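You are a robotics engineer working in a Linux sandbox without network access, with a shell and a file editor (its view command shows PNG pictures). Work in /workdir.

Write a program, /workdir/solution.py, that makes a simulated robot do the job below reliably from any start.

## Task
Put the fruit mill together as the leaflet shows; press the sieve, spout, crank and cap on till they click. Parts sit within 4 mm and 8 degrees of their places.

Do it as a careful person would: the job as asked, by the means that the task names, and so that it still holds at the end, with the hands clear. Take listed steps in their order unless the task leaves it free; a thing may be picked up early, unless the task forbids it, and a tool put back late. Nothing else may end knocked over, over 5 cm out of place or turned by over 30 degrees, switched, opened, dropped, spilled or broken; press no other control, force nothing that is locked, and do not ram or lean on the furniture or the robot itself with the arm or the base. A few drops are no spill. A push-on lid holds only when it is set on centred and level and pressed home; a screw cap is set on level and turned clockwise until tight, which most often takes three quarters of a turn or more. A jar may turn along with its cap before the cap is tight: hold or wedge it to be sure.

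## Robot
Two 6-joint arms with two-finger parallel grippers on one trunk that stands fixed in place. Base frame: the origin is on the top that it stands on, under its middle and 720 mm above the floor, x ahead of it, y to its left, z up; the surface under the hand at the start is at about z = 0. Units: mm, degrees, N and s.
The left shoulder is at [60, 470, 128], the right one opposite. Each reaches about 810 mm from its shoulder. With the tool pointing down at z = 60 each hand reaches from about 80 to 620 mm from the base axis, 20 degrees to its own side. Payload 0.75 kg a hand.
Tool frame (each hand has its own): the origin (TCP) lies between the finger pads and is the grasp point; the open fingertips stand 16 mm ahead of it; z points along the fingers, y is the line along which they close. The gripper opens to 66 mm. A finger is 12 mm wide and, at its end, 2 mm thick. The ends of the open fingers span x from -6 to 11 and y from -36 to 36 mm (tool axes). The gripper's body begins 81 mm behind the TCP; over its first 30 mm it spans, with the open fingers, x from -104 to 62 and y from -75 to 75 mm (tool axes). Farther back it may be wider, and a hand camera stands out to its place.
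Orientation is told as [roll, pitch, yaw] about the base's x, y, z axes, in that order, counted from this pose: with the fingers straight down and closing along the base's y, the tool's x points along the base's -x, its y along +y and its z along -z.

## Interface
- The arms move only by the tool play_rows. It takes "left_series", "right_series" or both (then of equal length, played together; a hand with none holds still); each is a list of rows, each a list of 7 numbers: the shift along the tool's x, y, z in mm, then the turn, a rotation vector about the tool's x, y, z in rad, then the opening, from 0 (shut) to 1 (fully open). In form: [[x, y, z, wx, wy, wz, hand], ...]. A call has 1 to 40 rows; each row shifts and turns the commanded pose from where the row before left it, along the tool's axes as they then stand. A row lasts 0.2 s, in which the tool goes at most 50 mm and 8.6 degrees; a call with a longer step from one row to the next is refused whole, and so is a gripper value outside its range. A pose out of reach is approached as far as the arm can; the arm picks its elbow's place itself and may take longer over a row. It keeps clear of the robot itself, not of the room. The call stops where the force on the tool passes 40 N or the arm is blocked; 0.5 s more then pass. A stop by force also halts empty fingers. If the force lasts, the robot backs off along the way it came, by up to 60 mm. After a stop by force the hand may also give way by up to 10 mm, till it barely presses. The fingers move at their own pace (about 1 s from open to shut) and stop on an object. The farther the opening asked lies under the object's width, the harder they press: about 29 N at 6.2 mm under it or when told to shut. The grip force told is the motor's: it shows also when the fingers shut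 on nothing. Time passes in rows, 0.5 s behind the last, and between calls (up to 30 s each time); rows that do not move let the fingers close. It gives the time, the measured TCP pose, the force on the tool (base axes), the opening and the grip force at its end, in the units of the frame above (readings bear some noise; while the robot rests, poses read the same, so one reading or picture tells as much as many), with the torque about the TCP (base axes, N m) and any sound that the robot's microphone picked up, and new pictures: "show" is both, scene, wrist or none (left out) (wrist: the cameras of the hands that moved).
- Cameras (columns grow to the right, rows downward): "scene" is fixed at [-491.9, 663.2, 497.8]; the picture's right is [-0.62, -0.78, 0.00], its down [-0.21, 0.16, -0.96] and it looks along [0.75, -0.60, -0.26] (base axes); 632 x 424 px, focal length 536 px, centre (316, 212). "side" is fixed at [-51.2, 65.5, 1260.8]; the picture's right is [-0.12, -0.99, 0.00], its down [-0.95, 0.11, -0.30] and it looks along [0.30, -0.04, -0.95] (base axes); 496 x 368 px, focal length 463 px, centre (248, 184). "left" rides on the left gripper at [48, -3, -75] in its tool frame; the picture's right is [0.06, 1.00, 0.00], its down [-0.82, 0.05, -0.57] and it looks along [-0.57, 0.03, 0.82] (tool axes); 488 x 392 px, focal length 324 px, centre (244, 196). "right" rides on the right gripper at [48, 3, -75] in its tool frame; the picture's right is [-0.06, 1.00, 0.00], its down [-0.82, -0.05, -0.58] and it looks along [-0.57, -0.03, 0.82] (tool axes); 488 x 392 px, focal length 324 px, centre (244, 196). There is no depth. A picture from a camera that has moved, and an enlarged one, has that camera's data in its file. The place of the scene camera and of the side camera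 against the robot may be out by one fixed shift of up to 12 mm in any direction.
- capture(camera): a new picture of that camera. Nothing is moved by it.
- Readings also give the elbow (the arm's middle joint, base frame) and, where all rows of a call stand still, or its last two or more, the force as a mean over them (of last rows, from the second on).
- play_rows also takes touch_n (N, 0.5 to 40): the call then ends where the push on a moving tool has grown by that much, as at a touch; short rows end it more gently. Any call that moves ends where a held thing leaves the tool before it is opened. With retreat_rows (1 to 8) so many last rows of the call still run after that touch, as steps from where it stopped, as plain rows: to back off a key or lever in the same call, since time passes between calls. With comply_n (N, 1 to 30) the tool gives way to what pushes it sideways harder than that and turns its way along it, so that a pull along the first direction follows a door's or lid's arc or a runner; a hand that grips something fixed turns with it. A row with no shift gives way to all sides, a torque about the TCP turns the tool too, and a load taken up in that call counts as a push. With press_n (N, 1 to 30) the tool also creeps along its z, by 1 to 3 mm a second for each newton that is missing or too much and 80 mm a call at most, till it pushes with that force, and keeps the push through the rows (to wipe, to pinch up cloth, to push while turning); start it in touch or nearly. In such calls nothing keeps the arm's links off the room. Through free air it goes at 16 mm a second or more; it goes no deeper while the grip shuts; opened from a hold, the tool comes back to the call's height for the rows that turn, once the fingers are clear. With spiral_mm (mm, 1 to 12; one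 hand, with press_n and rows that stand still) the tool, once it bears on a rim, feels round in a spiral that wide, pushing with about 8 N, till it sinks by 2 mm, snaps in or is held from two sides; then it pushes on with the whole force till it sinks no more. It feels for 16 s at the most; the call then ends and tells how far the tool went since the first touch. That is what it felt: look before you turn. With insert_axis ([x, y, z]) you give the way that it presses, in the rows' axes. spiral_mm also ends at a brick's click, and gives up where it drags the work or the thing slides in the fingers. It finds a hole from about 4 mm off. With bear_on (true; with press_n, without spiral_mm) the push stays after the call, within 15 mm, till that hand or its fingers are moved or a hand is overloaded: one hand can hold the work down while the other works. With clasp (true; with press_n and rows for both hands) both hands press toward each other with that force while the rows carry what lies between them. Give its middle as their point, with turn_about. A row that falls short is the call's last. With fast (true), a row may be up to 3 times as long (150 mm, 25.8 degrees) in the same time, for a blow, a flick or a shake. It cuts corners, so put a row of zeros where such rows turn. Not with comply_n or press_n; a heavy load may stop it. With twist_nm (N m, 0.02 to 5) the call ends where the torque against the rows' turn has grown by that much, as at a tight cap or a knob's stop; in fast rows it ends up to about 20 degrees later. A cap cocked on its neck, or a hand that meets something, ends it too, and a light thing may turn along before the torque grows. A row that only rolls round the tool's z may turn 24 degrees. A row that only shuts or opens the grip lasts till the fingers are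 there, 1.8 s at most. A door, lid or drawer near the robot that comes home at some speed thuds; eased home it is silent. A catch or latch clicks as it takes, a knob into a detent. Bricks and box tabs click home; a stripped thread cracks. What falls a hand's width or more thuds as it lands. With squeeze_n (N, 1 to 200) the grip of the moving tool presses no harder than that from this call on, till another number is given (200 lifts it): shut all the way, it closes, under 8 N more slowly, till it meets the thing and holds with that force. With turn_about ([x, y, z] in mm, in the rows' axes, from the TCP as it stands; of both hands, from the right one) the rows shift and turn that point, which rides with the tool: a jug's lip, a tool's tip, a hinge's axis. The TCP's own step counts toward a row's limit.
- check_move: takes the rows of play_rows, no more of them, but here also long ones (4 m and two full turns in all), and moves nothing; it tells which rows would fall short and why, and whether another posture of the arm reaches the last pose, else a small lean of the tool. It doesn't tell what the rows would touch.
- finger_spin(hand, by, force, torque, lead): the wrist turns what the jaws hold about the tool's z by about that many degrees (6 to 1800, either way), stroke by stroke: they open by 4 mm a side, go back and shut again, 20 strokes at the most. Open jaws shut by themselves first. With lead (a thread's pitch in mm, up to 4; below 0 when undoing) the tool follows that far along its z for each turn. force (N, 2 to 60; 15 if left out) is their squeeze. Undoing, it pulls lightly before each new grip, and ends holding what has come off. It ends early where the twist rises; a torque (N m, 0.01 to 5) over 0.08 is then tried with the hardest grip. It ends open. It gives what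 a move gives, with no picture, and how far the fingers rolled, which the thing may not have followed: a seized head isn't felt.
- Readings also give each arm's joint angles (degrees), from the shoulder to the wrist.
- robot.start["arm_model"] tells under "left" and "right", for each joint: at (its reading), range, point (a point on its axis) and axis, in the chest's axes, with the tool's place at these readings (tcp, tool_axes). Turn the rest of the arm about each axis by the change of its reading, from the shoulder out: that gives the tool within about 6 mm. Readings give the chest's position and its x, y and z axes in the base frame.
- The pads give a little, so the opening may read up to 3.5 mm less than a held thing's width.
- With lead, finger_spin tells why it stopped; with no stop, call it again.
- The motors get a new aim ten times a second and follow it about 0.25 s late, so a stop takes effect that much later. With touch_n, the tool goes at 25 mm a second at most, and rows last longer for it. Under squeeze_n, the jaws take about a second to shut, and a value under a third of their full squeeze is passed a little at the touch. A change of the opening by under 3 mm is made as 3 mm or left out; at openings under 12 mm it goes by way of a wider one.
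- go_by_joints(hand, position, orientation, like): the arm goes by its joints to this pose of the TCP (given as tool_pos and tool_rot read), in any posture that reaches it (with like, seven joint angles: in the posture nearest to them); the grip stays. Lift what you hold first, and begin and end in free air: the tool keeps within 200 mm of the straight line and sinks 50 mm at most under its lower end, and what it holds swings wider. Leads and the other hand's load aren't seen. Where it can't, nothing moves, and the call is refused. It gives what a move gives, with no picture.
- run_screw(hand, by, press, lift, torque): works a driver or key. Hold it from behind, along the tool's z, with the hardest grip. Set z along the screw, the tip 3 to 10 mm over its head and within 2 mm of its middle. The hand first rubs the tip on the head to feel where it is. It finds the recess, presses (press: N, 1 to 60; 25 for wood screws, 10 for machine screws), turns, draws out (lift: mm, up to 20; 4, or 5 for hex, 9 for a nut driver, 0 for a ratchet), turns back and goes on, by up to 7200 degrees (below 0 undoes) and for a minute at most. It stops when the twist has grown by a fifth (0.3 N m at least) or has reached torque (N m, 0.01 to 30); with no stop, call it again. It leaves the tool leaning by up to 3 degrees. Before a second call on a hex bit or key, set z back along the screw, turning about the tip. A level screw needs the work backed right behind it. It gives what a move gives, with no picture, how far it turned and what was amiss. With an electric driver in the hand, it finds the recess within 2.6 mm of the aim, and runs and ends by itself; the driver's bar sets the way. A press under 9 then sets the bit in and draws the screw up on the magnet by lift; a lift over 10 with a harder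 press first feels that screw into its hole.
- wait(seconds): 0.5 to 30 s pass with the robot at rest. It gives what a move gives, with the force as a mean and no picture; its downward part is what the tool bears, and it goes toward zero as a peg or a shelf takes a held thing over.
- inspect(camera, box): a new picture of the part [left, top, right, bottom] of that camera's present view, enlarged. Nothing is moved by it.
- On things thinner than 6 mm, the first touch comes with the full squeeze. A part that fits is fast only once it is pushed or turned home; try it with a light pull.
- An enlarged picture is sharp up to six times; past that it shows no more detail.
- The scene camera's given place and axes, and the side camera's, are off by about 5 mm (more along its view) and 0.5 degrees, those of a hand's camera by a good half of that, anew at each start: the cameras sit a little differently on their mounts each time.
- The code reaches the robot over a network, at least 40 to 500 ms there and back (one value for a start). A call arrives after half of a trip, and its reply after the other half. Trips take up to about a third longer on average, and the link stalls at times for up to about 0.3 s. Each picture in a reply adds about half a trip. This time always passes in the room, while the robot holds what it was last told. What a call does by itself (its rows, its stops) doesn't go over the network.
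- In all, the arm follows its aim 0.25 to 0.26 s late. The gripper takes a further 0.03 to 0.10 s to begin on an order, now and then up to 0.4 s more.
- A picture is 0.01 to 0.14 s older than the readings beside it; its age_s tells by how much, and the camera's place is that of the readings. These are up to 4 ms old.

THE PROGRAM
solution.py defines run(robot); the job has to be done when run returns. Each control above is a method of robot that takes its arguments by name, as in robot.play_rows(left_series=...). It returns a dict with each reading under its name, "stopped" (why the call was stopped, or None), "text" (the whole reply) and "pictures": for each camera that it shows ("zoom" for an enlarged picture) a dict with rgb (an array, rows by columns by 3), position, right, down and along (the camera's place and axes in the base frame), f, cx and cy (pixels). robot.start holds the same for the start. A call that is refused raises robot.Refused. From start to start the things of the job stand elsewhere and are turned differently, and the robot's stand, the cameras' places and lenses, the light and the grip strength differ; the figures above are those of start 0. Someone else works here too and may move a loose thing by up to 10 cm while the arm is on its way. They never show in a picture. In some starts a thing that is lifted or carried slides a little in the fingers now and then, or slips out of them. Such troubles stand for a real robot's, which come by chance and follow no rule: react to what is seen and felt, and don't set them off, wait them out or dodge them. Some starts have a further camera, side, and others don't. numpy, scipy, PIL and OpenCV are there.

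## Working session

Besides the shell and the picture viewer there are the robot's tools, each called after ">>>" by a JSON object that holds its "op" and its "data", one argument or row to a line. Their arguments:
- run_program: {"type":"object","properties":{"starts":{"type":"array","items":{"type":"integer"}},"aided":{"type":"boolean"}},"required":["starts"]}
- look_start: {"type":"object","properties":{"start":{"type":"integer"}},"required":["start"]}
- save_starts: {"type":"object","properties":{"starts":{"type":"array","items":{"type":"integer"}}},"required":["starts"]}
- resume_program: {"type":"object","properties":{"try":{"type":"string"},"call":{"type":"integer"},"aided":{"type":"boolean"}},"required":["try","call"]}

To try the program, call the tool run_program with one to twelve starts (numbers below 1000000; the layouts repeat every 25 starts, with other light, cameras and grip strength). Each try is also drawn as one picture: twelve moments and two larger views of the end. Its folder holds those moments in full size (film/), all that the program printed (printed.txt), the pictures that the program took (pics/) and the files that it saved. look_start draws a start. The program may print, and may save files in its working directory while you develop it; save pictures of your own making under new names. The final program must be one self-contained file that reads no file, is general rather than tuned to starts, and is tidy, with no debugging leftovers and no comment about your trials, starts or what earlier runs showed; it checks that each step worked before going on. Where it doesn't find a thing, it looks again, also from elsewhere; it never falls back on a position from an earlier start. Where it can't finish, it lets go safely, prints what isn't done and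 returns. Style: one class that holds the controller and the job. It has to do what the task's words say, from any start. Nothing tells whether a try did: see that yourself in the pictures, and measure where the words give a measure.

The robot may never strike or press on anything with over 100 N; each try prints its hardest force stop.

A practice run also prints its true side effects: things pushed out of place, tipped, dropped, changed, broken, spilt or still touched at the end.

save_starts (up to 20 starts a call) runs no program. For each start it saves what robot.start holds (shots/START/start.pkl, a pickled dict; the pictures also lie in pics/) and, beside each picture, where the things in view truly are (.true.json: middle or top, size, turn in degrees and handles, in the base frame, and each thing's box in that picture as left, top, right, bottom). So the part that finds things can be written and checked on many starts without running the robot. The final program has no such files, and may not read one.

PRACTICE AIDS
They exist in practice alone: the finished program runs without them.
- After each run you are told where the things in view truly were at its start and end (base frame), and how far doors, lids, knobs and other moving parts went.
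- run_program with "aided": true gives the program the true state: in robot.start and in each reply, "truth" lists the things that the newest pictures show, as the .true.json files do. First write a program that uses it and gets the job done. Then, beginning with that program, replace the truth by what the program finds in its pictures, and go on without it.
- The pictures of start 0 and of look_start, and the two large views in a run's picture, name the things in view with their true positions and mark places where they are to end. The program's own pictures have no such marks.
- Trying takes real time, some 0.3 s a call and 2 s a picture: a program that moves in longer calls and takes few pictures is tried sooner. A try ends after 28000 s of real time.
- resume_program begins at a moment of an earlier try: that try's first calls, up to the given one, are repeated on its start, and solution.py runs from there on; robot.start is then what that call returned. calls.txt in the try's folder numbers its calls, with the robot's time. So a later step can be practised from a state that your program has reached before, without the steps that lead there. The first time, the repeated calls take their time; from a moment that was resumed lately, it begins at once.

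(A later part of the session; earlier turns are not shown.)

```bash
cd /workdir && cat src/g_job.py && cat src/e_plans.py
```

```text
    # ------------------------------------------------------------ planning
    def plan(self, part, berth, grasps, left_out=()):
        """The best arm, grasp and tool poses to take the part and bring it into the berth, or None."""
        bodies = self.bodies(part.name, *left_out)
        loose = self.bodies(part.name, 'mill', *left_out, *(p.name for p in self.parts if p.done))
        best = Bag(cost=np.inf)
        for grasp in sorted(grasps, key=lambda g: g.cost):
            for arm in self.arms.values():
                cost = grasp.cost + (arm.side == 'left')
                if cost < best.cost:
                    taking, G = best_pick(arm, part, grasp, bodies)
                    if cost + taking < best.cost:
                        putting, S = best_put(arm, part, grasp, berth, bodies, loose)
                        if cost + taking + putting < best.cost:
                            best = Bag(cost=cost + taking + putting, arm=arm, grasp=grasp, pick=inverse(part.T) @ G,
                                       put=S, berth=berth)
        return best if np.isfinite(best.cost) else None

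    def berth(self, part):
        """A part's place on the mill, the way in which it goes on and the offset at which that way begins."""
        T = self.mill.T @ part.place
        way = part.sense * T[:3, 2]
        return Bag(T=T, way=way, stroke=part.stroke, entry=part.aside * self.mill.T[:3, 0] - part.run * way,
                   landmark=apply(self.mill.T, vec(10, 0, 70)))

    def perch(self, part):
        """The place on the auger's tip where the seal hangs to be taken by its wall."""
        berth = self.berth(part)
        berth.T, berth.stroke, berth.entry = shifted(berth.T, -58 * berth.way), 28, -50 * berth.way
        return berth

    # ------------------------------------------------------------ taking a part
    def racked(self, part):
        if part.cradle is None or part.T is None:
            return False
        step = nudge_between(self.rack.T @ part.cradle, part.T, part.T[:3, 3])
        return norm(step[:3]) < 8 and angle(part.T[:3, 2], self.rack.T[:3, 0]) < 6

    def move_rack(self, T):
        for part in self.parts:
            if self.racked(part):
                part.T = T @ inverse(self.rack.T) @ part.T
        self.rack.T = T

    def observe(self, view, part, reach):
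        """Corrects the place of a resting part by one view."""
        prior = stiffness((8, 8, 1.5), (1, 1, 1 if abs(part.T[2, 2]) > 0.95 else 6))
        if part.T[2, 3] > 70:
            prior = stiffness((2, 2, 6), (5, 5, 10), part.T[:3, :3])
        if self.racked(part):
            found = match([view], self.rack, self.rack.T, stiffness((8, 8, 2), (0.5, 0.5, 2)), self.screens('rack'), reach,
                          pivot=part.T[:3, 3])
            if found.score > 0.15:
                self.move_rack(found.T)
                prior, reach = stiffness((1, 1, 3), (1.5, 1.5, 5), part.T[:3, :3]), min(reach, 8)
        found = match([view], part, part.T, prior, self.screens(part.name), reach)
        if found.score < 0.15:
            raise Trouble(f'the {part.name} is not where it was seen')
        part.T = found.T

    def take(self, part, plan):
        arm, grasp = plan.arm, plan.grasp
        self.set_grip(arm, opened(grasp, 9))
        self.travel(arm, readings_for(arm, backed(part.T @ plan.pick, HOVER)))
        for reach, distance, tolerance in ((25, 24, 1.5), (8, 0, 0.8)):
            self.observe(self.look(arm), part, reach)
            G = part.T @ plan.pick
            self.approach(arm, backed(G, distance), G[:3, 2], tolerance, 8)
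        start = tool_pose(arm)
        self.set_grip(arm, 0, squeeze_n=4 if grasp.soft else 200)
        arm.load, arm.grip, arm.grasp = part, inverse(plan.pick), grasp
        arm.grip[[0, 2], 3] = (inverse(start) @ part.T)[[0, 2], 3]
        part.T = None

    def check_load(self, arm, view, reach=0):
        """Measures how the part lies in the fingers."""
        tool, part = tool_pose(arm, view.q), arm.load
        if arm.grasp.soft and arm.gap < arm.grasp.width - 5:
            return
        found = match([view], part, tool @ arm.grip, stiffness((3, 0.6, 3), (2, 8, 2), tool[:3, :3]), self.screens(), reach,
                      pivot=apply(tool, arm.grasp.contact))
        if found.score < 0.12:
            raise Trouble(f'the {part.name} is not in the fingers')
        arm.grip = inverse(tool) @ found.T

    # ------------------------------------------------------------ putting a part on
    def sight_seat(self, arm, part, view, reach):
        """The shift from where the part's seat is thought to be to where this view has it."""
        held = [] if arm.load is None else [(part.shell, tool_pose(arm, view.q) @ arm.grip)]
        mouth = apply(self.mill.T @ part.place, part.lead - part.sense * part.stroke * EZ)
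        found = match([view], self.mill, self.mill.T, stiffness(2.5, 0.4), self.screens('mill') + held, reach, pivot=mouth)
        shift = found.pivot - mouth if found.score > 0.15 else np.zeros(3)
        base = self.things[part.base]
        if base is not self.mill:
            T = shifted(base.T, shift)
            found = match([view], base, T, stiffness(0.7, 0.7), self.screens(base.name) + held, pivot=mouth + shift)
            if found.score > 0.15:
                shift = apply(found.T @ inverse(self.mill.T @ base.place), mouth) - mouth
        return shift

    def tool_for(self, arm, seat, like):
        """The tool's pose, near to 'like', that lays the held part on the seat."""
        part = like @ arm.grip
        return pose(seat[:3, 3], swing(part[:3, 2], seat[:3, 2]) @ part[:3, :3]) @ inverse(arm.grip)

    def aim(self, arm, plan, reach):
        """Looks at the held part and its seat; gives the tool's pose for the seated part."""
        view = self.look(arm)
        self.check_load(arm, view, reach)
        return self.tool_for(arm, shifted(plan.berth.T, self.sight_seat(arm, arm.load, view, reach)), plan.put)

    def line_up(self, plan):
        """Brings the held part before its seat; gives the tool's pose for the seated part."""
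        arm, berth = plan.arm, plan.berth
        self.approach(arm, shifted(self.aim(arm, plan, 12), -berth.way * (berth.stroke + 9)), berth.way, 1.5)
        return self.aim(arm, plan, 0)

    def engage(self, plan, S):
        """Tries the held part on, a little differently each time, till it goes in."""
        arm, way, stroke = plan.arm, plan.berth.way, plan.berth.stroke
        across = unit(np.cross(way, EX + 0.3 * EZ))
        for k in range(45):
            if k % 5 == 4:
                S = self.aim(arm, plan, 0)
            mouth = shifted(S, about(way, 137.5 * k) @ across * 0.45 * np.sqrt(k % 23) - stroke * way)
            self.approach(arm, shifted(mouth, -3.5 * way), way, 0.8, 4)
            self.line(arm, shifted(mouth, 6.5 * way), 2)
            gone = (tool_pose(arm)[:3, 3] - mouth[:3, 3]) @ way
            log('  peck', k, round(gone, 1), ((tool_pose(arm)[:3, 3] - S[:3, 3]) @ plan.berth.T[:3, :2]).round(1), (arm.force @ plan.berth.T[:3, :3]).round(0))
            if gone > 4:
                return shifted(mouth, stroke * way)
        raise Trouble(f'the {arm.load.name} does not go on')

    def let_go(self, arm):
        part, T = arm.load, tool_pose(arm)
        part.T, arm.load = T @ arm.grip, None
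        self.set_grip(arm, opened(arm.grasp, 3.5), squeeze_n=200)
        self.line(arm, backed(T, HOVER), 6)


# ---------------------------------------------------------------- how each part is held and put on
HOVER, LIFT = 55.0, 55.0


def make_grasp(point, along, across, width, depth, cost, short=0.0):
    """Depth: how far the fingertips reach past the point of contact. Short: how far from its seat the part is let go."""
    R, contact = np.c_[np.cross(across, along), across, along], vec(3.2, 0, 16 - depth)
    return Bag(T=pose(point - R @ contact, R), contact=contact, width=width, cost=cost, short=short, soft=False)


def round_grasps(sense, radius, z, width, tilts, depths, cost=0.0):
    """Grasps across a round part, or of its wall. Tilt 0 is square to its axis, 90 along the way that it goes on."""
    grasps = []
    for tilt in tilts:
        along = -EX * np.cos(np.radians(tilt)) + sense * EZ * np.sin(np.radians(tilt))
        for across in (EY, -EY):
            blind = tilt < 60 and np.cross(across, along)[2] * sense > 0
            grasps += [make_grasp(vec(0, radius, z), along, across, width, depth,
                                  cost + abs(tilt - tilts[0]) / 8 + 8 * blind + (depths[0] - depth) / 2) for depth in depths]
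    return grasps


def soft_grasps(grasps):
    """Light grasps by the fingers' leading corners; they squash the part till something is put through it."""
    return [Bag(**{**vars(g), 'soft': True, 'short': 1.5, 'T': shifted(g.T, 3 * g.T[:3, 0] * np.sign(g.T[2, 0]))})
            for g in grasps]


def face_grasps(point, along, width, leans, depth, short):
    """Grasps that close along the part's axis."""
    return [make_grasp(vec(*point), about(EZ, lean) @ along, across, width, depth, 0, short)
            for lean in leans for across in (EZ, -EZ)]


def fingertip_pushes(sense, z, gap):
    """Poses in which the fingertips, so far apart, bear on a part's back face."""
    pushes = []
    for tilt in (45, 35, 55, 25, 65):
        along = -EX * np.cos(np.radians(tilt)) + sense * EZ * np.sin(np.radians(tilt))
        across = EY if np.cross(EY, along)[2] * sense < 0 else -EY
        push = make_grasp(z * EZ, along, across, gap, 0, abs(tilt - 45) / 8)
        push.T = shifted(push.T, 5 * push.T[:3, 0])
        pushes.append(push)
    return pushes


def make_methods():
    """For each part: the sense along its z in which it goes on, how far, onto what, and how it is held and pushed."""
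    def method(sense, stroke, base, grasps, push=None, clicks=False, run=None, aside=0, carries=()):
        return Bag(sense=sense, stroke=stroke, base=base, grasps=grasps, clicks=clicks, run=run or stroke + 25, aside=aside,
                   pushes=fingertip_pushes(sense, *push) if push else [], carries=list(carries))

    slants, steep = (30, 40, 20, 50, 10), (90, 70, 110, 50, 130)
    return dict(
        bowl=method(-1, 4, 'mill', round_grasps(-1, 40.1, 39.5, 3.2, steep, [9]), run=20, aside=28),
        cup=method(-1, 4, 'mill', round_grasps(-1, 0, 40, 49.8, (90, 70, 50, 30), [8])
                   + round_grasps(-1, 23.6, 42, 3.2, steep, [9], 3)),
        auger=method(-1, 118.7, 'mill', round_grasps(-1, 0, 82, 29, slants, [8]), (137.5, 2)),
        seal=method(-1, 17.1, 'mill', soft_grasps(round_grasps(-1, 0, 3, 55.6, slants, [4])), (5.9, 49), run=105),
        sieve=method(-1, 10.8, 'mill', round_grasps(-1, 0, 25, 39.8, slants, [8, 5]), (13.8, 47), True, 100),
        spout=method(-1, 12.4, 'sieve', round_grasps(-1, 0, 12, 31.2, slants, [6, 4]), (36, 19), True),
        collar=method(1, 38.5, 'auger', round_grasps(1, 0, 5, 23.4, slants, [5, 2.5, 1.5]), (0, 14)),
        crank=method(1, 26.3, 'auger', face_grasps((26, 0, 4), EY, 6, (0, -15, 15, -30, 30), 5, 6), (0, 14), True),
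        cap=method(1, 12.2, 'auger', round_grasps(1, 0, 8, 21.2, slants, [5, 2.5, 1.5]), (0, 3), True),
        hopper=method(-1, 20.4, 'mill', round_grasps(-1, 45.4, 67, 3.6, steep, [7.5])),
        pusher=method(-1, 63, 'hopper', round_grasps(-1, 0, 88, 24.6, (90, 70, 50, 30), [6])))


def make_fixtures(arms, rack):
    """Room taken up by the robot's mast and bases, and by the other kit that stands left of the rack."""
    solids = [block((-250, 50), (-70, 35), (0, 900))]
    for arm in arms.values():
        solids.append(lathe([(0, 0), (112, 0), (112, 25), (85, 45), (85, 190), (0, 190)], pose(arm.shoulder * (1, 1, 0))))
    edge = 200 if rack.T is None else apply(rack.T, rack.corners)[:, 1].max() + 35
    solids += [block((170, 760), (edge, 900), (0, 125)), block((190, 760), (edge + 190, 900), (0, 215)),
               hull([(x, y, z) for x, z in ((520, 0), (660, 270), (760, 0)) for y in (edge + 20, 900)])]
    return [([solid], np.eye(4)) for solid in solids]


def shifted(T, shift):
    T = np.array(T)
    T[..., :3, 3] += shift
    return T


def backed(T, distance):
    return shifted(T, -distance * T[..., :3, 2])


def rolled(T, degrees):
    """The pose turned about its own z by each of the angles."""
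    turns = np.tile(np.eye(4), (len(degrees), 1, 1))
    turns[:, :3, :3] = turned(2, np.radians(degrees))
    return T @ turns


def joint_path(arm, a, b, pace=1.0):
    """Evenly spaced postures after a, up to b, close enough together for one row each."""
    T = chain(arm.shoulder, a + (b - a) * np.linspace(0, 1, 9)[:, None])[0]
    shift = np.linalg.norm(np.diff(T[:, :3, 3], axis=0), axis=1).max()
    turn = np.degrees(np.linalg.norm(rotvec(np.swapaxes(T[:-1, :3, :3], 1, 2) @ T[1:, :3, :3]), axis=1)).max()
    count = int(max(8 * shift / 30, 8 * turn / 6, np.degrees(abs(b - a).max()) / 6) / pace) + 1
    return a + (b - a) * (np.arange(count)[:, None] + 1) / count


def riding(arm, gap=None):
    """Balls that fill the hand and its load."""
    balls = hand_balls(arm.gap if gap is None else gap)
    return balls if arm.load is None else np.vstack([balls, moved(arm.grip, arm.load.balls)])


def clearance(arm, q, balls, bodies, most=40.0):
    """The least free distance round the arm in each of the postures."""
    return gaps(arm_balls(arm.shoulder, q + arm.error[:6], balls), bodies, most).min(-1)


def find_route(arm, goal, bodies, random):
    """Postures that lead to the goal with room to spare, or None."""
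    balls = riding(arm)
    ends = np.array([arm.q, goal])
    room = clearance(arm, ends, balls, bodies)
    tips = tool_pose(arm, ends)

    def trial(stops):
        stops = [arm.q] + stops + [goal]
        path = np.vstack([joint_path(arm, a, b) for a, b in zip(stops, stops[1:])])
        gone = np.linalg.norm(tool_pose(arm, path)[:, None, :3, 3] - tips[:, :3, 3], axis=2)
        free = clearance(arm, path, balls, bodies)
        need = np.minimum((room - 3 + 0.2 * np.maximum(gone - 30, 0)).min(1), 30)
        return (free - need).min() if (free > np.minimum(need, 12) - 3).all() else -np.inf, path

    def raised(T, height):
        q = readings_for(arm, shifted(T, EZ * max(height - T[2, 3], 30)))
        return q.clip(*RANGES[arm.side])

    def tucked(q):
        return np.r_[q[0], np.radians([-18, 92]), 0.3 * q[3], np.radians(92), q[5]]

    best = trial([])
    high = [[raised(T, height) for T in tips] for height in (0, 220, 300)]
    ways = [stops for a, b in high for stops in ([a], [b], [a, b])]
    ways += [[a, tucked(arm.q), tucked(goal), b] for a, b in high]
    for k in range(60):
        if best[0] >= -k / 4:
            break
        if k >= len(ways):
            a, b = high[k % 3]
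            via = tucked(arm.q + (goal - arm.q) * random.uniform(-0.2, 1.2, 6)) + random.normal(0, 0.25, 6)
            ways.append([a, via.clip(*RANGES[arm.side]), b])
        best = max(best, trial(ways[k]), key=lambda t: t[0])
    return best[1] if np.isfinite(best[0]) else None


def strain(arm, q):
    """A cost for postures near the joints' limits or with the wrist nearly straight."""
    return (np.maximum(8 - ease(arm, q), 0) + np.maximum(30 - np.degrees(q[..., 4]), 0) / 2
            + np.maximum(50 - np.degrees(q[..., 2]), 0) / 3) / 2


def judge(arm, stations):
    """The cost of each case, for stations given as (stack of tool poses, balls, bodies, least free distance)."""
    postures = [readings_for(arm, T) for T, _, _, _ in stations]
    cost = np.max([np.where(ease(arm, q) > 1, strain(arm, q), np.inf) for q in postures], 0)
    cramped = np.zeros(len(cost))
    for q, (_, balls, bodies, least) in zip(postures, stations):
        alive = np.flatnonzero(np.isfinite(cost))
        if len(alive):
            wanted = 3 + abs(least)
            spare = clearance(arm, q[alive], balls, bodies, least + wanted) - least
            cost[alive[spare < 0]] = np.inf
            cramped[alive] += (1 - spare / wanted) ** 2
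    return cost + 4 * cramped


def turns_of(part, T):
    """The poses that a part's symmetry makes the same as T; the first has its x up, if it can."""
    if not part.round and part.name != 'auger':
        return T[None]
    x = np.cross(np.cross(T[:3, 2], EZ if abs(T[2, 2]) < 0.95 else EX), T[:3, 2])
    level = pose(T[:3, 3], np.c_[unit(x), np.cross(T[:3, 2], unit(x)), T[:3, 2]])
    return rolled(level, np.arange(0, 360, 10))


def slant(T):
    """How far the fingers are from pointing down, in degrees."""
    return np.degrees(np.arccos(np.clip(-T[..., 2, 2], -1, 1)))


def opened(grasp, room):
    return min(grasp.width + 2 * room, WIDEST)


def best_pick(arm, part, grasp, bodies):
    """The cost and the tool's pose of the best way to take the part with this grasp."""
    G = turns_of(part, part.T) @ grasp.T
    wide, shut = hand_balls(opened(grasp, 9)), hand_balls(grasp.width)
    every = bodies + [(part.shell, part.T)]
    cost = judge(arm, [(G, shut, bodies, 0), (G, wide, every, 0.5), (backed(G, 20), wide, every, 1),
                       (backed(G, HOVER), wide, every, 5), (shifted(G, LIFT * EZ), shut, bodies, 5)])
    cost += slant(G) / 20 + abs(G[:, 2, 1]) * 6
    return cost.min(), G[cost.argmin()]


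def best_put(arm, part, grasp, berth, bodies, loose):
    """The cost and the tool's pose of the best way to bring the part into the berth."""
    S = shifted(turns_of(part, berth.T) @ grasp.T, -grasp.short * berth.way)
    wide, shut = hand_balls(opened(grasp, 3.5)), hand_balls(grasp.width)
    load = np.vstack([shut, moved(inverse(grasp.T), part.balls)])
    cost = judge(arm, [(S, shut, bodies, -0.5), (S, wide, bodies, 0), (backed(S, HOVER), wide, bodies, 5),
                       (S, load, loose, -3.5), (shifted(S, -berth.way * berth.stroke), shut, bodies, 0.5),
                       (shifted(S, berth.entry + grasp.short * berth.way), load, bodies, 3)])
    cost += slant(S) / 20 + abs(S[:, 2, 1]) * 6
    camera = S @ arm.mount
    cost += 8 * (1 - dots(camera[:, :3, 2], unit(berth.landmark - camera[:, :3, 3])))
    return cost.min(), S[cost.argmin()]


def best_push(arm, part, push, T, bodies):
    """The cost and the tool's pose of the best way to push on the part, which ends at T."""
    S, way, balls = rolled(turns_of(part, T)[0], np.arange(-60, 61, 15)), part.sense * T[:3, 2], hand_balls(push.width)
    if not part.round:
        S = np.concatenate([S, rolled(T, np.arange(120, 241, 15))])
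    S = S @ push.T
    cost = judge(arm, [(S, balls, bodies, 0), (shifted(S, -way * part.stroke), balls, bodies, 0),
                       (backed(shifted(S, -way * part.stroke), HOVER), balls, bodies, 5)])
    cost += push.cost + slant(S) / 20 + abs(S[:, 2, 1]) * 6
    return cost.min(), S[cost.argmin()]
```

```bash
cd /workdir && cat src/c_things.py && cat src/d_arm.py
```

```text
# ---------------------------------------------------------------- the things of the job (mm)
# Mill frame: origin on the table under the column, x toward the mouth. A part's z is its axis.
AXIS_HEIGHT = 104.9
BOARD = 7.2
LEVEL = about(EY, 90)
CRADLED = np.array([[0, 0, 1], [-1, 0, 0], [0, -1, 0.0]])


def sleeve(outer, inner, z0, z1, **options):
    return lathe([(inner, z0), (outer, z0), (outer, z1), (inner, z1), (inner, z0)], **options)


def ring_on_board(outer, inner, top, x, y):
    return lathe([(outer + 1, BOARD), (outer, BOARD, 0.5), (outer, top), (inner, top), (inner, BOARD, 0.5),
                  (inner - 1, BOARD)], pose((x, y, 0)))


def patch(xs, ys, z):
    return np.array([(x, y, z) for x in xs for y in ys], float)


def band(radius, zs, count=6):
    return np.array([(radius * np.cos(a), radius * np.sin(a), z) for z in zs
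                     for a in np.arange(count) * 2 * np.pi / count])


def make_thing(name, solids, colours, **facts):
    """Colours: for each tint, points inside the thing's outline ('bare' for points outside its wood)."""
    corners = np.vstack([apply(s.at, band(r, [z], 24)) for s in solids if s.kind == 'lathe' for r, z in s.rz]
                        + [s.points for s in solids if s.kind != 'lathe'])
    middle = (corners.min(0) + corners.max(0)) / 2
    known = dict(shell=solids, T=None, place=None, cradle=None, done=False, halo=len(colours) == 1,
                 round=all(s.kind == 'cord' or (s.kind == 'lathe' and not s.at[:2, 3].any()) for s in solids))
    return Bag(**{**known, **facts}, name=name, solids=solids, colours=colours, corners=corners, middle=middle,
               radius=np.linalg.norm(corners - middle, axis=1).max())


def make_mill():
    solids = [block((-47.8, 202.1), (-55.8, 55.8), (0, BOARD), fillet=1.0),
              block((-32.9, 32.9), (-40, 40), (4.2, 13.1), fillet=0.8, spacing=3.1),
              lathe([(30, 13.1), (23.8, 13.1), (12.6, 39.2, 0), (12.6, 87)]),
              lathe([(5.3, -28.2), (22.9, -28.2), (22.9, 30.7, 0.5), (27.8, 30.7), (27.8, 34.9), (22.9, 34.9, 0.5),
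                     (22.9, 52), (18.8, 52), (17.1, 50.3), (17.1, -17.5, 0), (5.3, -17.5, 0), (5.3, -28.2)],
                    pose((0, 0, AXIS_HEIGHT), LEVEL)),
              lathe([(21, 117), (21, 152), (16.6, 152), (16.3, 151.7), (16.3, 129)], pose((8.1, 0, 0))),
              ring_on_board(35.3, 31.9, 11, 88.1, 0), ring_on_board(27.3, 24.1, 11, 165.2, 0)]
    solids += [lathe([(4.1, 13.1), (4.1, 13.8, 0.5), (0, 13.8)], pose((x, y, 0))) for x in (-24, 24) for y in (-31, 31)]
    steel = np.vstack([patch((-20, 20), (-25, 25), 13), patch([0], [0], 45), patch([0], [0], 70),
                       patch((-15, 10, 35), [0], AXIS_HEIGHT), patch([8], [0], 135)])
    bare = np.vstack([patch(range(-30, 200, 45), (-74, 74), 0), patch([220], (-35, 0, 35), 0)])
    return make_thing('mill', solids, dict(wood=patch(range(50, 200, 28), (-44, 0, 44), BOARD), steel=steel, bare=bare))


def make_rack():
    cradles = [(-42.3, -33.5, -127.5, 15.3, 31.7), (13, 20.8, -127.5, 15.3, 31.7), (-93.5, -84.7, -47.5, 19.4, 17),
               (-18.1, -10.3, -47.5, 13.4, 33.3), (36, 53.6, -47.5, 14.9, 29.7), (-25, -15.4, 27.5, 13, 34.2),
               (-34.9, -25.1, 107.5, 12.1, 33.9), (73.2, 82.8, 112.3, 12.2, 33.8), (27.1, 63, 47.4, 12.1, 34.1),
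               (-81, -70.8, 42.5, 18.9, 18.2)]
    solids = [block((-105, 105), (-152.5, 152.5), (0, BOARD), fillet=1.0, spacing=5.3)]
    solids += [block((x0, x1), (y - half, y + half), (5, top), weight=0.5, spacing=3.3)
               for x0, x1, y, half, top in cradles]
    wood = np.vstack([patch((-90, -30, 30, 90), (-92, 0, 140), BOARD), patch((-90, 10, 90), (75,), BOARD)])
    bare = np.vstack([patch((-122, 122), (-120, -60, 0, 60, 120), 0), patch((-70, 0, 70), (-172, 172), 0)])
    return make_thing('rack', solids, dict(wood=wood, bare=bare, white=patch((-30, 0, 30, 60), [-127.5], 40),
                                           red=patch((42, 56), [-47.5], 40), steel=patch((-80, -50), [-47.5], 40)))


def make_holder():
    solids = [block((-44.8, 44.8), (-79.6, 79.6), (0, BOARD), fillet=1.0),
              ring_on_board(22, 16.3, 21.4, 0, 35.5), ring_on_board(17, 12, 21.4, 0, -50)]
    bare = np.vstack([patch((-60, 60), (-60, 0, 60), 0), patch((-25, 25), (-95, 95), 0)])
    return make_thing('holder', solids, dict(wood=patch((-32, 0, 32), (-68, -22, 10, 68), BOARD), bare=bare))


def make_leaflet():
    sheet = hull([(x + back, y, z) for x, z in ((-96.8, 4.8), (54.4, 265)) for y in (-210.6, 210.6)
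                  for back in (0, 1.5)], spacing=7.3)
    stand = hull([(x, y, z) for x, z in ((-99, 0), (55, 267), (98, 0)) for y in (-211, 211)])
    white = np.vstack([patch([-96.8 + 151.2 * t], np.linspace(-203, 203, 8), 4.8 + 260.2 * t) for t in (0.02, 0.25, 0.5)])
    dull = np.vstack([patch([-115], np.linspace(-200, 200, 6), 0), patch([-85], (-232, 232), 0)])
    return make_thing('leaflet', [sheet], dict(white=white, dull=dull), shell=[stand])


def make_parts():
    """The parts in the leaflet's order, with their places on the mill and in the rack."""
    def upright(x, z):
        return pose((x, 0, z))

    def on_axis(x):
        return pose((x, 0, AXIS_HEIGHT), LEVEL)

    def in_rack(x, y):
        return pose((x, y, 40), CRADLED)

    z = np.linspace(6.2, 131.5, 260)
    turn, r = 2 * np.pi * (z - 11.4) / 12.09, np.interp(z, (70.9, 137.5), (14.85, 4.7))
    shaft = [(0, -49.2), (3.9, -49.2, 0), (4.9, -48.2), (4.9, 0), (16.7, 0)]
    return [
        make_thing('bowl', [lathe([(0, 0), (28.7, 0, 0.5), (31.4, 9.7, 0), (40.8, 30, 0), (42, 48.4), (38.7, 48.4),
                                   (38.3, 30, 0), (27.1, 9.7, 0), (27.1, 4.2, 0.5), (0, 4.2)])],
                   dict(blue=np.vstack([band(22, [6]), band(36, [42])])), place=upright(88.1, BOARD)),
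        make_thing('cup', [lathe([(0, 0), (20.8, 0, 0.5), (26, 51.1), (22.7, 51.1), (19.4, 2.8, 0.5), (0, 2.8)])],
                   dict(yellow=band(18, (6, 45))), place=upright(165.2, BOARD)),
        make_thing('auger', [lathe(shaft + [(16.7, 5.1), (12.6, 5.1, 0), (12.6, 74.2, 0), (5, 137.5), (0, 137.5)]),
                             cord(np.c_[r * np.cos(turn), r * np.sin(turn), z], 2.0, 0.6)],
                   dict(white=band(7, (5, 40, 75, 110), 3)), place=on_axis(-17.5), cradle=in_rack(-46.1, -127.5),
                   shell=[lathe(shaft + [(16.7, 72), (6, 137.5), (0, 137.5)])]),
        make_thing('seal', [sleeve(27.8, 24.3, 0, 5.9)], dict(rust=band(26, [3], 14)), place=on_axis(34.9),
                   cradle=in_rack(-78.1, 42.5)),
        make_thing('sieve', [lathe([(24.9, 0), (27.9, 0), (27.9, 13.8), (21.5, 13.8, 0.5), (13.1, 72.8, 0.5),
                                    (15.9, 72.8), (15.9, 76), (12.5, 76, 0.5), (12.5, 88.4), (5.1, 88.4), (5.1, 76, 0),
                                    (17.6, 10.7), (24.9, 10.7, 0.5), (24.9, 0)])],
                   dict(steel=band(9, (7, 30, 55, 80), 3)), place=on_axis(41.2), cradle=in_rack(-95.4, -47.5)),
        make_thing('spout', [lathe([(13, 0), (15.6, 0), (15.6, 21.9, 0.4), (11.7, 36), (9.1, 36), (13, 21.9, 0), (13, 0)])],
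                   dict(red=band(10, (5, 28), 4)), place=on_axis(117.2), cradle=in_rack(31.9, -47.5)),
        make_thing('collar', [sleeve(11.7, 6.4, 0, 12.2)], dict(brass=band(8.5, [6])), place=on_axis(-40.4),
                   cradle=in_rack(-26.2, 27.5)),
        make_thing('crank', [sleeve(11, 5.4, 0, 14.1), block((8, 66.7), (-6.8, 6.8), (1, 7), fillet=0.5, spacing=2.7),
                             lathe([(0, -48.3), (7.8, -48.3, 0.6), (10.8, -45.3, 0.6), (10.8, -1.4, 0.6), (7.8, 1.6, 0.6),
                                    (0, 1.6)], pose((65.2, 0, 0)))],
                   dict(brown=band(4, (-38, -24, -10), 3) + 65.2 * EX, steel=patch((0, 20, 40), [0], 4)),
                   place=on_axis(-54.5), cradle=in_rack(71.2, 112.4)),
        make_thing('cap', [lathe([(0, 0), (8.7, 0, 0.6), (10.6, 1.9, 0.6), (10.6, 17.8), (5.3, 17.8), (5.3, 5, 0), (0, 5)])],
                   dict(black=band(6, (5, 13), 4)), place=on_axis(-72.3), cradle=in_rack(-38.9, 107.5)),
        make_thing('hopper', [lathe([(12.5, 0), (15.4, 0), (15.4, 20.4, 0.5), (21, 20.4), (21, 21.2, 0), (47.2, 58.1, 0.5),
                                     (47.2, 74.4), (43.6, 74.4), (43.6, 58.5, 0.4), (12.4, 24.2), (12.5, 0)])],
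                   dict(white=np.vstack([band(28, [42]), band(41, [68])])), place=upright(8.1, 131.6)),
        make_thing('pusher', [lathe([(0, 0), (10.6, 0), (10.6, 18, 0.3), (17.5, 18, 0.5), (17.5, 23.3, 0.7), (7.2, 23.3, 0.3),
                                     (7.2, 78.8, 0.3), (12.3, 82.5, 0.5), (12.3, 94.1, 0.5), (9.4, 97.4, 0.5), (0, 97.4)])],
                   dict(red=np.vstack([band(6, (8, 21, 88), 3), band(0, (35, 50, 65), 1)])), place=upright(8.1, 142)),
    ]


# ---------------------------------------------------------------- distances, for keeping clear
def distance_to(solid, points):
    """The signed distance of points from a solid (a little short near a hull's corners)."""
    P = apply(solid.back, points)
    if solid.kind == 'hull':
        return (P @ solid.planes[:, :3].T + solid.planes[:, 3]).max(1)
    r, z = np.hypot(P[:, 0], P[:, 1]), P[:, 2]
    (r0, z0), (dr, dz) = solid.rz[:-1].T[:, :, None], np.diff(solid.rz, axis=0).T[:, :, None]
    t = (((r - r0) * dr + (z - z0) * dz) / (dr * dr + dz * dz)).clip(0, 1)
    distance = np.hypot(r - r0 - t * dr, z - z0 - t * dz).min(0)
    t = (z - z0) / np.where(dz == 0, 1e-9, dz)
    inside = (((z > z0) != (z > z0 + dz)) & (r0 + t * dr > r)).sum(0) % 2 == 1
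    return np.where(inside, -distance, distance)


def gaps(balls, bodies, most=40.0):
    """The free distance between each ball (x, y, z, radius) and the table or the bodies."""
    flat = balls.reshape(-1, 4)
    free = np.minimum(flat[:, 2] - flat[:, 3], most)
    for solids, T in bodies:
        centres = apply(T, [s.centre for s in solids])
        middle = centres.mean(0)
        extent = max(norm(c - middle) + s.radius for c, s in zip(centres, solids))
        close = np.flatnonzero(np.linalg.norm(flat[:, :3] - middle, axis=1) - flat[:, 3] < extent + most)
        P, radius = apply(inverse(T), flat[close, :3]), flat[close, 3]
        for solid in solids:
            near = np.flatnonzero(np.linalg.norm(P - solid.centre, axis=1) - radius - solid.radius < free[close])
            if len(near):
                free[close[near]] = np.minimum(free[close[near]], distance_to(solid, P[near]) - radius[near])
    return free.reshape(balls.shape[:-1])


def moved(T, balls):
    """Balls carried by one pose or by a stack of them."""
    centres = balls[:, :3] @ np.swapaxes(T[..., :3, :3], -1, -2) + T[..., None, :3, 3]
    return np.concatenate([centres, np.broadcast_to(balls[:, 3:], centres.shape[:-1] + (1,))], -1)


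def balls_of(thing):
    """Small balls spread over a thing's skin."""
    cells = {}
    for solid in thing.shell:
        if solid.kind == 'lathe':
            rz = np.vstack([np.linspace(a, b, int(norm(b - a) / 8) + 2) for a, b in zip(solid.rz[:-1], solid.rz[1:])])
            points = apply(solid.at, np.vstack([band(max(r - 3, 0), [z], int(r * 0.6) + 1) for r, z in rz]))
        else:
            points = solid.rims[:, :3]
        cells.update({tuple((p // 7).astype(int)): p for p in points})
    return np.c_[list(cells.values()), np.full(len(cells), 3.0)]


def resting_turns(part):
    """For each way in which a part can lie on the table, upright first, its turns."""
    centre = balls_of(part)[:, :3].mean(0)
    hull_of = ConvexHull(part.corners)
    ways = []
    for plane in hull_of.equations:
        foot = centre - (plane[:3] @ centre + plane[3]) * plane[:3]
        if (hull_of.equations[:, :3] @ foot + hull_of.equations[:, 3]).max() < 0.05:
            down = vec(np.hypot(*plane[:2]), 0, plane[2]) if part.round else plane[:3]
            if all(angle(down, other) > 10 for other in ways):
                ways.append(down)
    return [[about(EZ, yaw) @ swing(down, -EZ) for yaw in ([0] if part.round and abs(down[2]) > 0.99 else range(0, 360, 15))]
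            for down in sorted(ways, key=lambda down: down[2])]


# ---------------------------------------------------------------- the arms (lengths in mm, joints in rad)
SIDES = ('right', 'left')
DOWN = np.diag([-1.0, 1, -1])
FLANGE = np.array([[0, 0, 1], [0, 1, 0], [-1, 0, 0.0]])
UPPER_ARM, FOREARM, HAND = vec(60, 0, 300), 300.0, 199.7
RANGES = dict(right=np.radians([[-62, -100, 20, -168, 10, -168], [76, 66, 174, 168, 123, 168]]),
              left=np.radians([[-76, -100, 20, -168, 10, -168], [62, 66, 174, 168, 123, 168]]))
FINGERTIP = vec(3, 0, 16)
WIDEST = 66.0
SLACK = np.radians([0.05, 0.8, 0.4, 0.05, 0.1, 0])  # how far friction keeps each joint behind its command
STIFFNESS = vec(2.3, 2.8, 4.5, 0.8, 1.5, 0.4) * np.degrees(1000)  # N mm / rad
SHAKE = np.radians([0, 0, 0, 0, 0, 1.5])  # a flick of the wrist makes the motors take up a small change of aim


def turned(axis, a):
    c, s = np.cos(a), np.sin(a)
    i, j = (axis + 1) % 3, (axis + 2) % 3
    R = np.zeros(np.shape(a) + (3, 3))
    R[..., axis, axis], R[..., i, i], R[..., j, j], R[..., j, i], R[..., i, j] = 1, c, c, s, -s
    return R


def chain(shoulder, q):
    """The tool's pose, and a point and the direction of each joint's axis. q may be a stack."""
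    q = np.moveaxis(np.asarray(q, float), -1, 0)
    R1 = turned(2, q[0])
    R2 = R1 @ turned(1, q[1])
    R3 = R2 @ turned(1, q[2] - np.pi / 2)
    R5 = R3 @ turned(0, q[3]) @ turned(1, q[4])
    elbow = shoulder + R2 @ UPPER_ARM
    wrist = elbow + FOREARM * R3[..., 0]
    T = np.zeros(q.shape[1:] + (4, 4))
    T[..., :3, :3], T[..., :3, 3], T[..., 3, 3] = R5 @ turned(0, q[5]) @ FLANGE, wrist + HAND * R5[..., 0], 1
    base = shoulder + 0 * elbow
    return (T, np.stack([base, base, elbow, wrist, wrist, wrist], -2),
            np.stack([R1[..., 2], R1[..., 1], R1[..., 1], R3[..., 0], R5[..., 1], R5[..., 0]], -2))


def joints_for(shoulder, T):
    """The joint angles for a pose or a stack of poses; the arm is stretched where it can't reach."""
    w = T[..., :3, 3] - HAND * T[..., :3, 2] - shoulder
    a, b, crook = norm(UPPER_ARM), FOREARM, np.arctan2(UPPER_ARM[0], UPPER_ARM[2])
    d = np.linalg.norm(w, axis=-1).clip(10, a + b - 1e-3)
    q0 = np.arctan2(w[..., 1], w[..., 0])
    q1 = np.arctan2(np.hypot(w[..., 0], w[..., 1]), w[..., 2]) - np.arccos((a * a + d * d - b * b) / (2 * a * d)) - crook
    q2 = np.pi - np.arccos((a * a + b * b - d * d) / (2 * a * b)) + crook
    W = np.swapaxes(turned(2, q0) @ turned(1, q1 + q2 - np.pi / 2), -1, -2) @ T[..., :3, :3] @ FLANGE.T
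    return np.stack([q0, q1, q2, np.arctan2(W[..., 1, 0], -W[..., 2, 0]), np.arccos(W[..., 0, 0].clip(-1, 1)),
                     np.arctan2(W[..., 0, 1], W[..., 0, 2])], -1)


def jacobian(shoulder, q, point):
    """The shift of a point on the tool, and the tool's turn, for each joint."""
    _, points, axes = chain(shoulder, q)
    return np.c_[cross(axes, point - points), axes].T


def ease(arm, q):
    """How far the joints are from their limits, in degrees."""
    lowest, highest = RANGES[arm.side]
    return np.degrees(np.minimum(q - lowest, highest - q).min(-1))


def heading(yaw, tilt=0.0):
    """The tool's axes with the camera facing yaw, the fingers tilted that way from straight down."""
    return about(EZ, yaw) @ about(EY, -tilt) @ DOWN


def read_pose(reply, side):
    R = Rotation.from_euler('xyz', reply[side + '_tool_rot'], degrees=True).as_matrix()
    return pose(reply[side + '_tool_pos'], R @ DOWN)


def between(A, B, share):
    step = nudge_between(A, B, A[:3, 3])
    return nudge(step * share, A[:3, 3]) @ A


def finger_hull(gap, sign, sections, swell=0.0, **options):
    """Sections: z, the two ends in x, and the inner and outer face from where the fingertip lies."""
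    tip = gap / 2 - 1.3 * (1 - gap / WIDEST)
    return hull([(x, sign * (tip + y), z + swell) for z, x0, x1, y0, y1 in sections
                 for x in (x0 - swell, x1 + swell) for y in (y0 - swell, y1 + swell)], **options)


FINGER_END = [(16, -1.8, 8.2, 0.3, 1.9), (-28, -18.3, 16.9, 5.1, 22.8)]
FINGER_ROOT = [FINGER_END[1], (-40, -27, 27, 6, 27), (-52, -27, 27, 7, 27), (-72, -20, 20, 7, 27)]


def hand_balls(gap):
    """Balls that fill the gripper, in the tool frame."""
    sections = np.array(FINGER_END + FINGER_ROOT[1:])[::-1]
    balls = []
    for z in (15.2, 13.3, 11, 8, 4.5, 0, -5, -11, -18, -26, -35, -46, -60):
        x0, x1, y0, y1 = (np.interp(z, sections[:, 0], column) for column in sections.T[1:])
        r = (y1 - y0) / 2
        for x in np.linspace(x0 + r, x1 - r, 4 if z > -6 else 3):
            balls += [(x, sign * (gap / 2 + y0 + r - 0.3), z, r) for sign in (1, -1)]
    balls += [(x, y, -86, 14) for x in (-8, 8) for y in range(-64, 65, 16)]
    balls += [(53, 0, -83, 11), (35, 0, -86, 6), (-10, 0, -115, 30), (-100, 0, -114, 27), (-78, 0, -121, 27),
              (-52, 0, -124, 16), (0, 0, -155, 36), (0, 0, -200, 40)]
    return np.array(balls, float)


def arm_balls(shoulder, q, carried):
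    """Balls that fill the arm's links and what rides on the tool."""
    T, points, _ = chain(shoulder, q)
    base, elbow, wrist = (points[..., k, None, :] for k in (0, 2, 3))
    links = np.concatenate([base + (elbow - base) * np.linspace(0.7, 1, 3)[:, None],
                            elbow + (wrist - elbow) * np.linspace(0.15, 0.85, 6)[:, None]], -2)
    return np.concatenate([moved(T, carried), np.concatenate([links, 0 * links[..., :1] + 38], -1)], -2)


def make_arm(side, start):
    aim = read_pose(start, side)
    shoulder = np.add(start['chest position'], start['arm_model'][side]['point'][1])
    return Bag(side=side, shoulder=shoulder, aim=aim, q=joints_for(shoulder, aim), opening=1.0, gap=WIDEST,
               mount=inverse(aim) @ make_view(start['pictures'][side]).T, error=np.zeros(12),
               expected=np.zeros(12), spread=np.r_[np.radians([1.5, 1.5, 1.5, 4, 4, 4]), [3] * 3, [0.006] * 3],
               lag=np.zeros(6), force=np.zeros(3), load=None, grip=None, sure=True)


def tool_pose(arm, q=None):
    """Where the tool truly is, as far as known. The first six errors are those of the joints' readings."""
    return chain(arm.shoulder, (arm.q if q is None else q) + arm.error[:6])[0]


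def camera_pose(arm, q):
    """The last six errors are those of the camera's mount, about the fingertips."""
    return tool_pose(arm, q) @ nudge(arm.error[6:], FINGERTIP) @ arm.mount


def readings_for(arm, T):
    return joints_for(arm.shoulder, T) - arm.error[:6]


def calibrate(arms, sightings, mill):
    """Fits the arms' errors to what the hand cameras saw of the mill; returns the mill's pose."""
    spread = np.concatenate([arms[side].spread for side in SIDES])
    for _ in range(6):
        away = np.concatenate([arms[side].error - arms[side].expected for side in SIDES])
        H, pull = np.diag(np.r_[spread ** -2, 1e-6, 1e-6, 1e-2]), np.r_[-away / spread ** 2, 0, 0, 0]
        for seen in sightings:
            arm, first = arms[seen.side], 12 * SIDES.index(seen.side)
            pivot, tool = apply(mill, seen.pivot), tool_pose(arm, seen.q)
            miss = nudge_between(mill, camera_pose(arm, seen.q) @ seen.relative, pivot)
            J = np.zeros((6, 27))
            J[:, first:first + 6] = jacobian(arm.shoulder, seen.q + arm.error[:6], pivot)
            J[:3, first + 6:first + 9] = tool[:3, :3]
            J[:, first + 9:first + 12] = np.c_[cross(tool[:3, :3].T, pivot - apply(tool, FINGERTIP)), tool[:3, :3].T].T
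            J[:, 24:] = -np.c_[np.r_[EX, 0 * EZ], np.r_[EY, 0 * EZ], np.r_[np.cross(EZ, pivot - mill[:3, 3]), EZ]]
            W = seen.weight / (1 + miss @ seen.weight @ miss / 25)
            H += J.T @ W @ J
            pull -= J.T @ W @ miss
        step = np.linalg.solve(H, pull)
        for k, side in enumerate(SIDES):
            arms[side].error = arms[side].error + step[12 * k:12 * k + 12]
        mill = nudge(np.r_[step[24:26], 0, 0, 0, step[26]], mill[:3, 3]) @ mill
    return mill


def place_view(arm, view):
    """Gives a hand camera's view the pose that the arm's present errors imply, and marks the fingers in it."""
    view.T = camera_pose(arm, view.q)
    view.hand = [([finger_hull(view.gap, sign, sections, 0.5, weight=0) for sign in (1, -1)
                   for sections in (FINGER_END, FINGER_ROOT)], tool_pose(arm, view.q))]
    mask = np.zeros(view.rgb.shape[:2], np.uint8)
    for solid in view.hand[0][0]:
        uv = project(view, apply(view.hand[0][1], solid.points))[0]
        cv2.fillConvexPoly(mask, cv2.convexHull(uv.clip(-9999, 9999).round().astype(np.int32)), 1)
    view.mask = cv2.dilate(mask, np.ones((5, 5), np.uint8)) > 0


def find_fingers(arm, views):
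    """Measures where the camera sits against the open fingers."""
    solids = [finger_hull(WIDEST, sign, FINGER_END, spacing=1.13) for sign in (1, -1)]
    plain = [Bag(**{**vars(view), 'T': arm.mount, 'mask': None, 'hand': [], 'maps': {}}) for view in views]
    found = match(plain, Bag(solids=solids), np.eye(4), stiffness(4, 0.02), reach=28, scales=(0.95, 1, 1.05), pivot=FINGERTIP)
    if found.score > 0.25:
        arm.error[6:9] = arm.expected[6:9] = FINGERTIP - found.pivot
        arm.spread[6:9] = (0.3, 0.3, 0.5)
    return found.score


def sighting(arm, view, found):
    """What a view tells of the mill's pose against its camera, allowing for play in the arm."""
    lever = np.eye(6)
    lever[:3, 3:] = cross(np.eye(3), found.pivot - view.T[:3, 3]).T
    doubt = np.linalg.inv(found.H / 4 + stiffness(50, 10)) + lever @ np.linalg.inv(stiffness(0.6, 0.12)) @ lever.T
    return Bag(side=arm.side, q=view.q, relative=inverse(view.T) @ found.T, pivot=apply(inverse(found.T), found.pivot),
               weight=np.linalg.inv(doubt))
```

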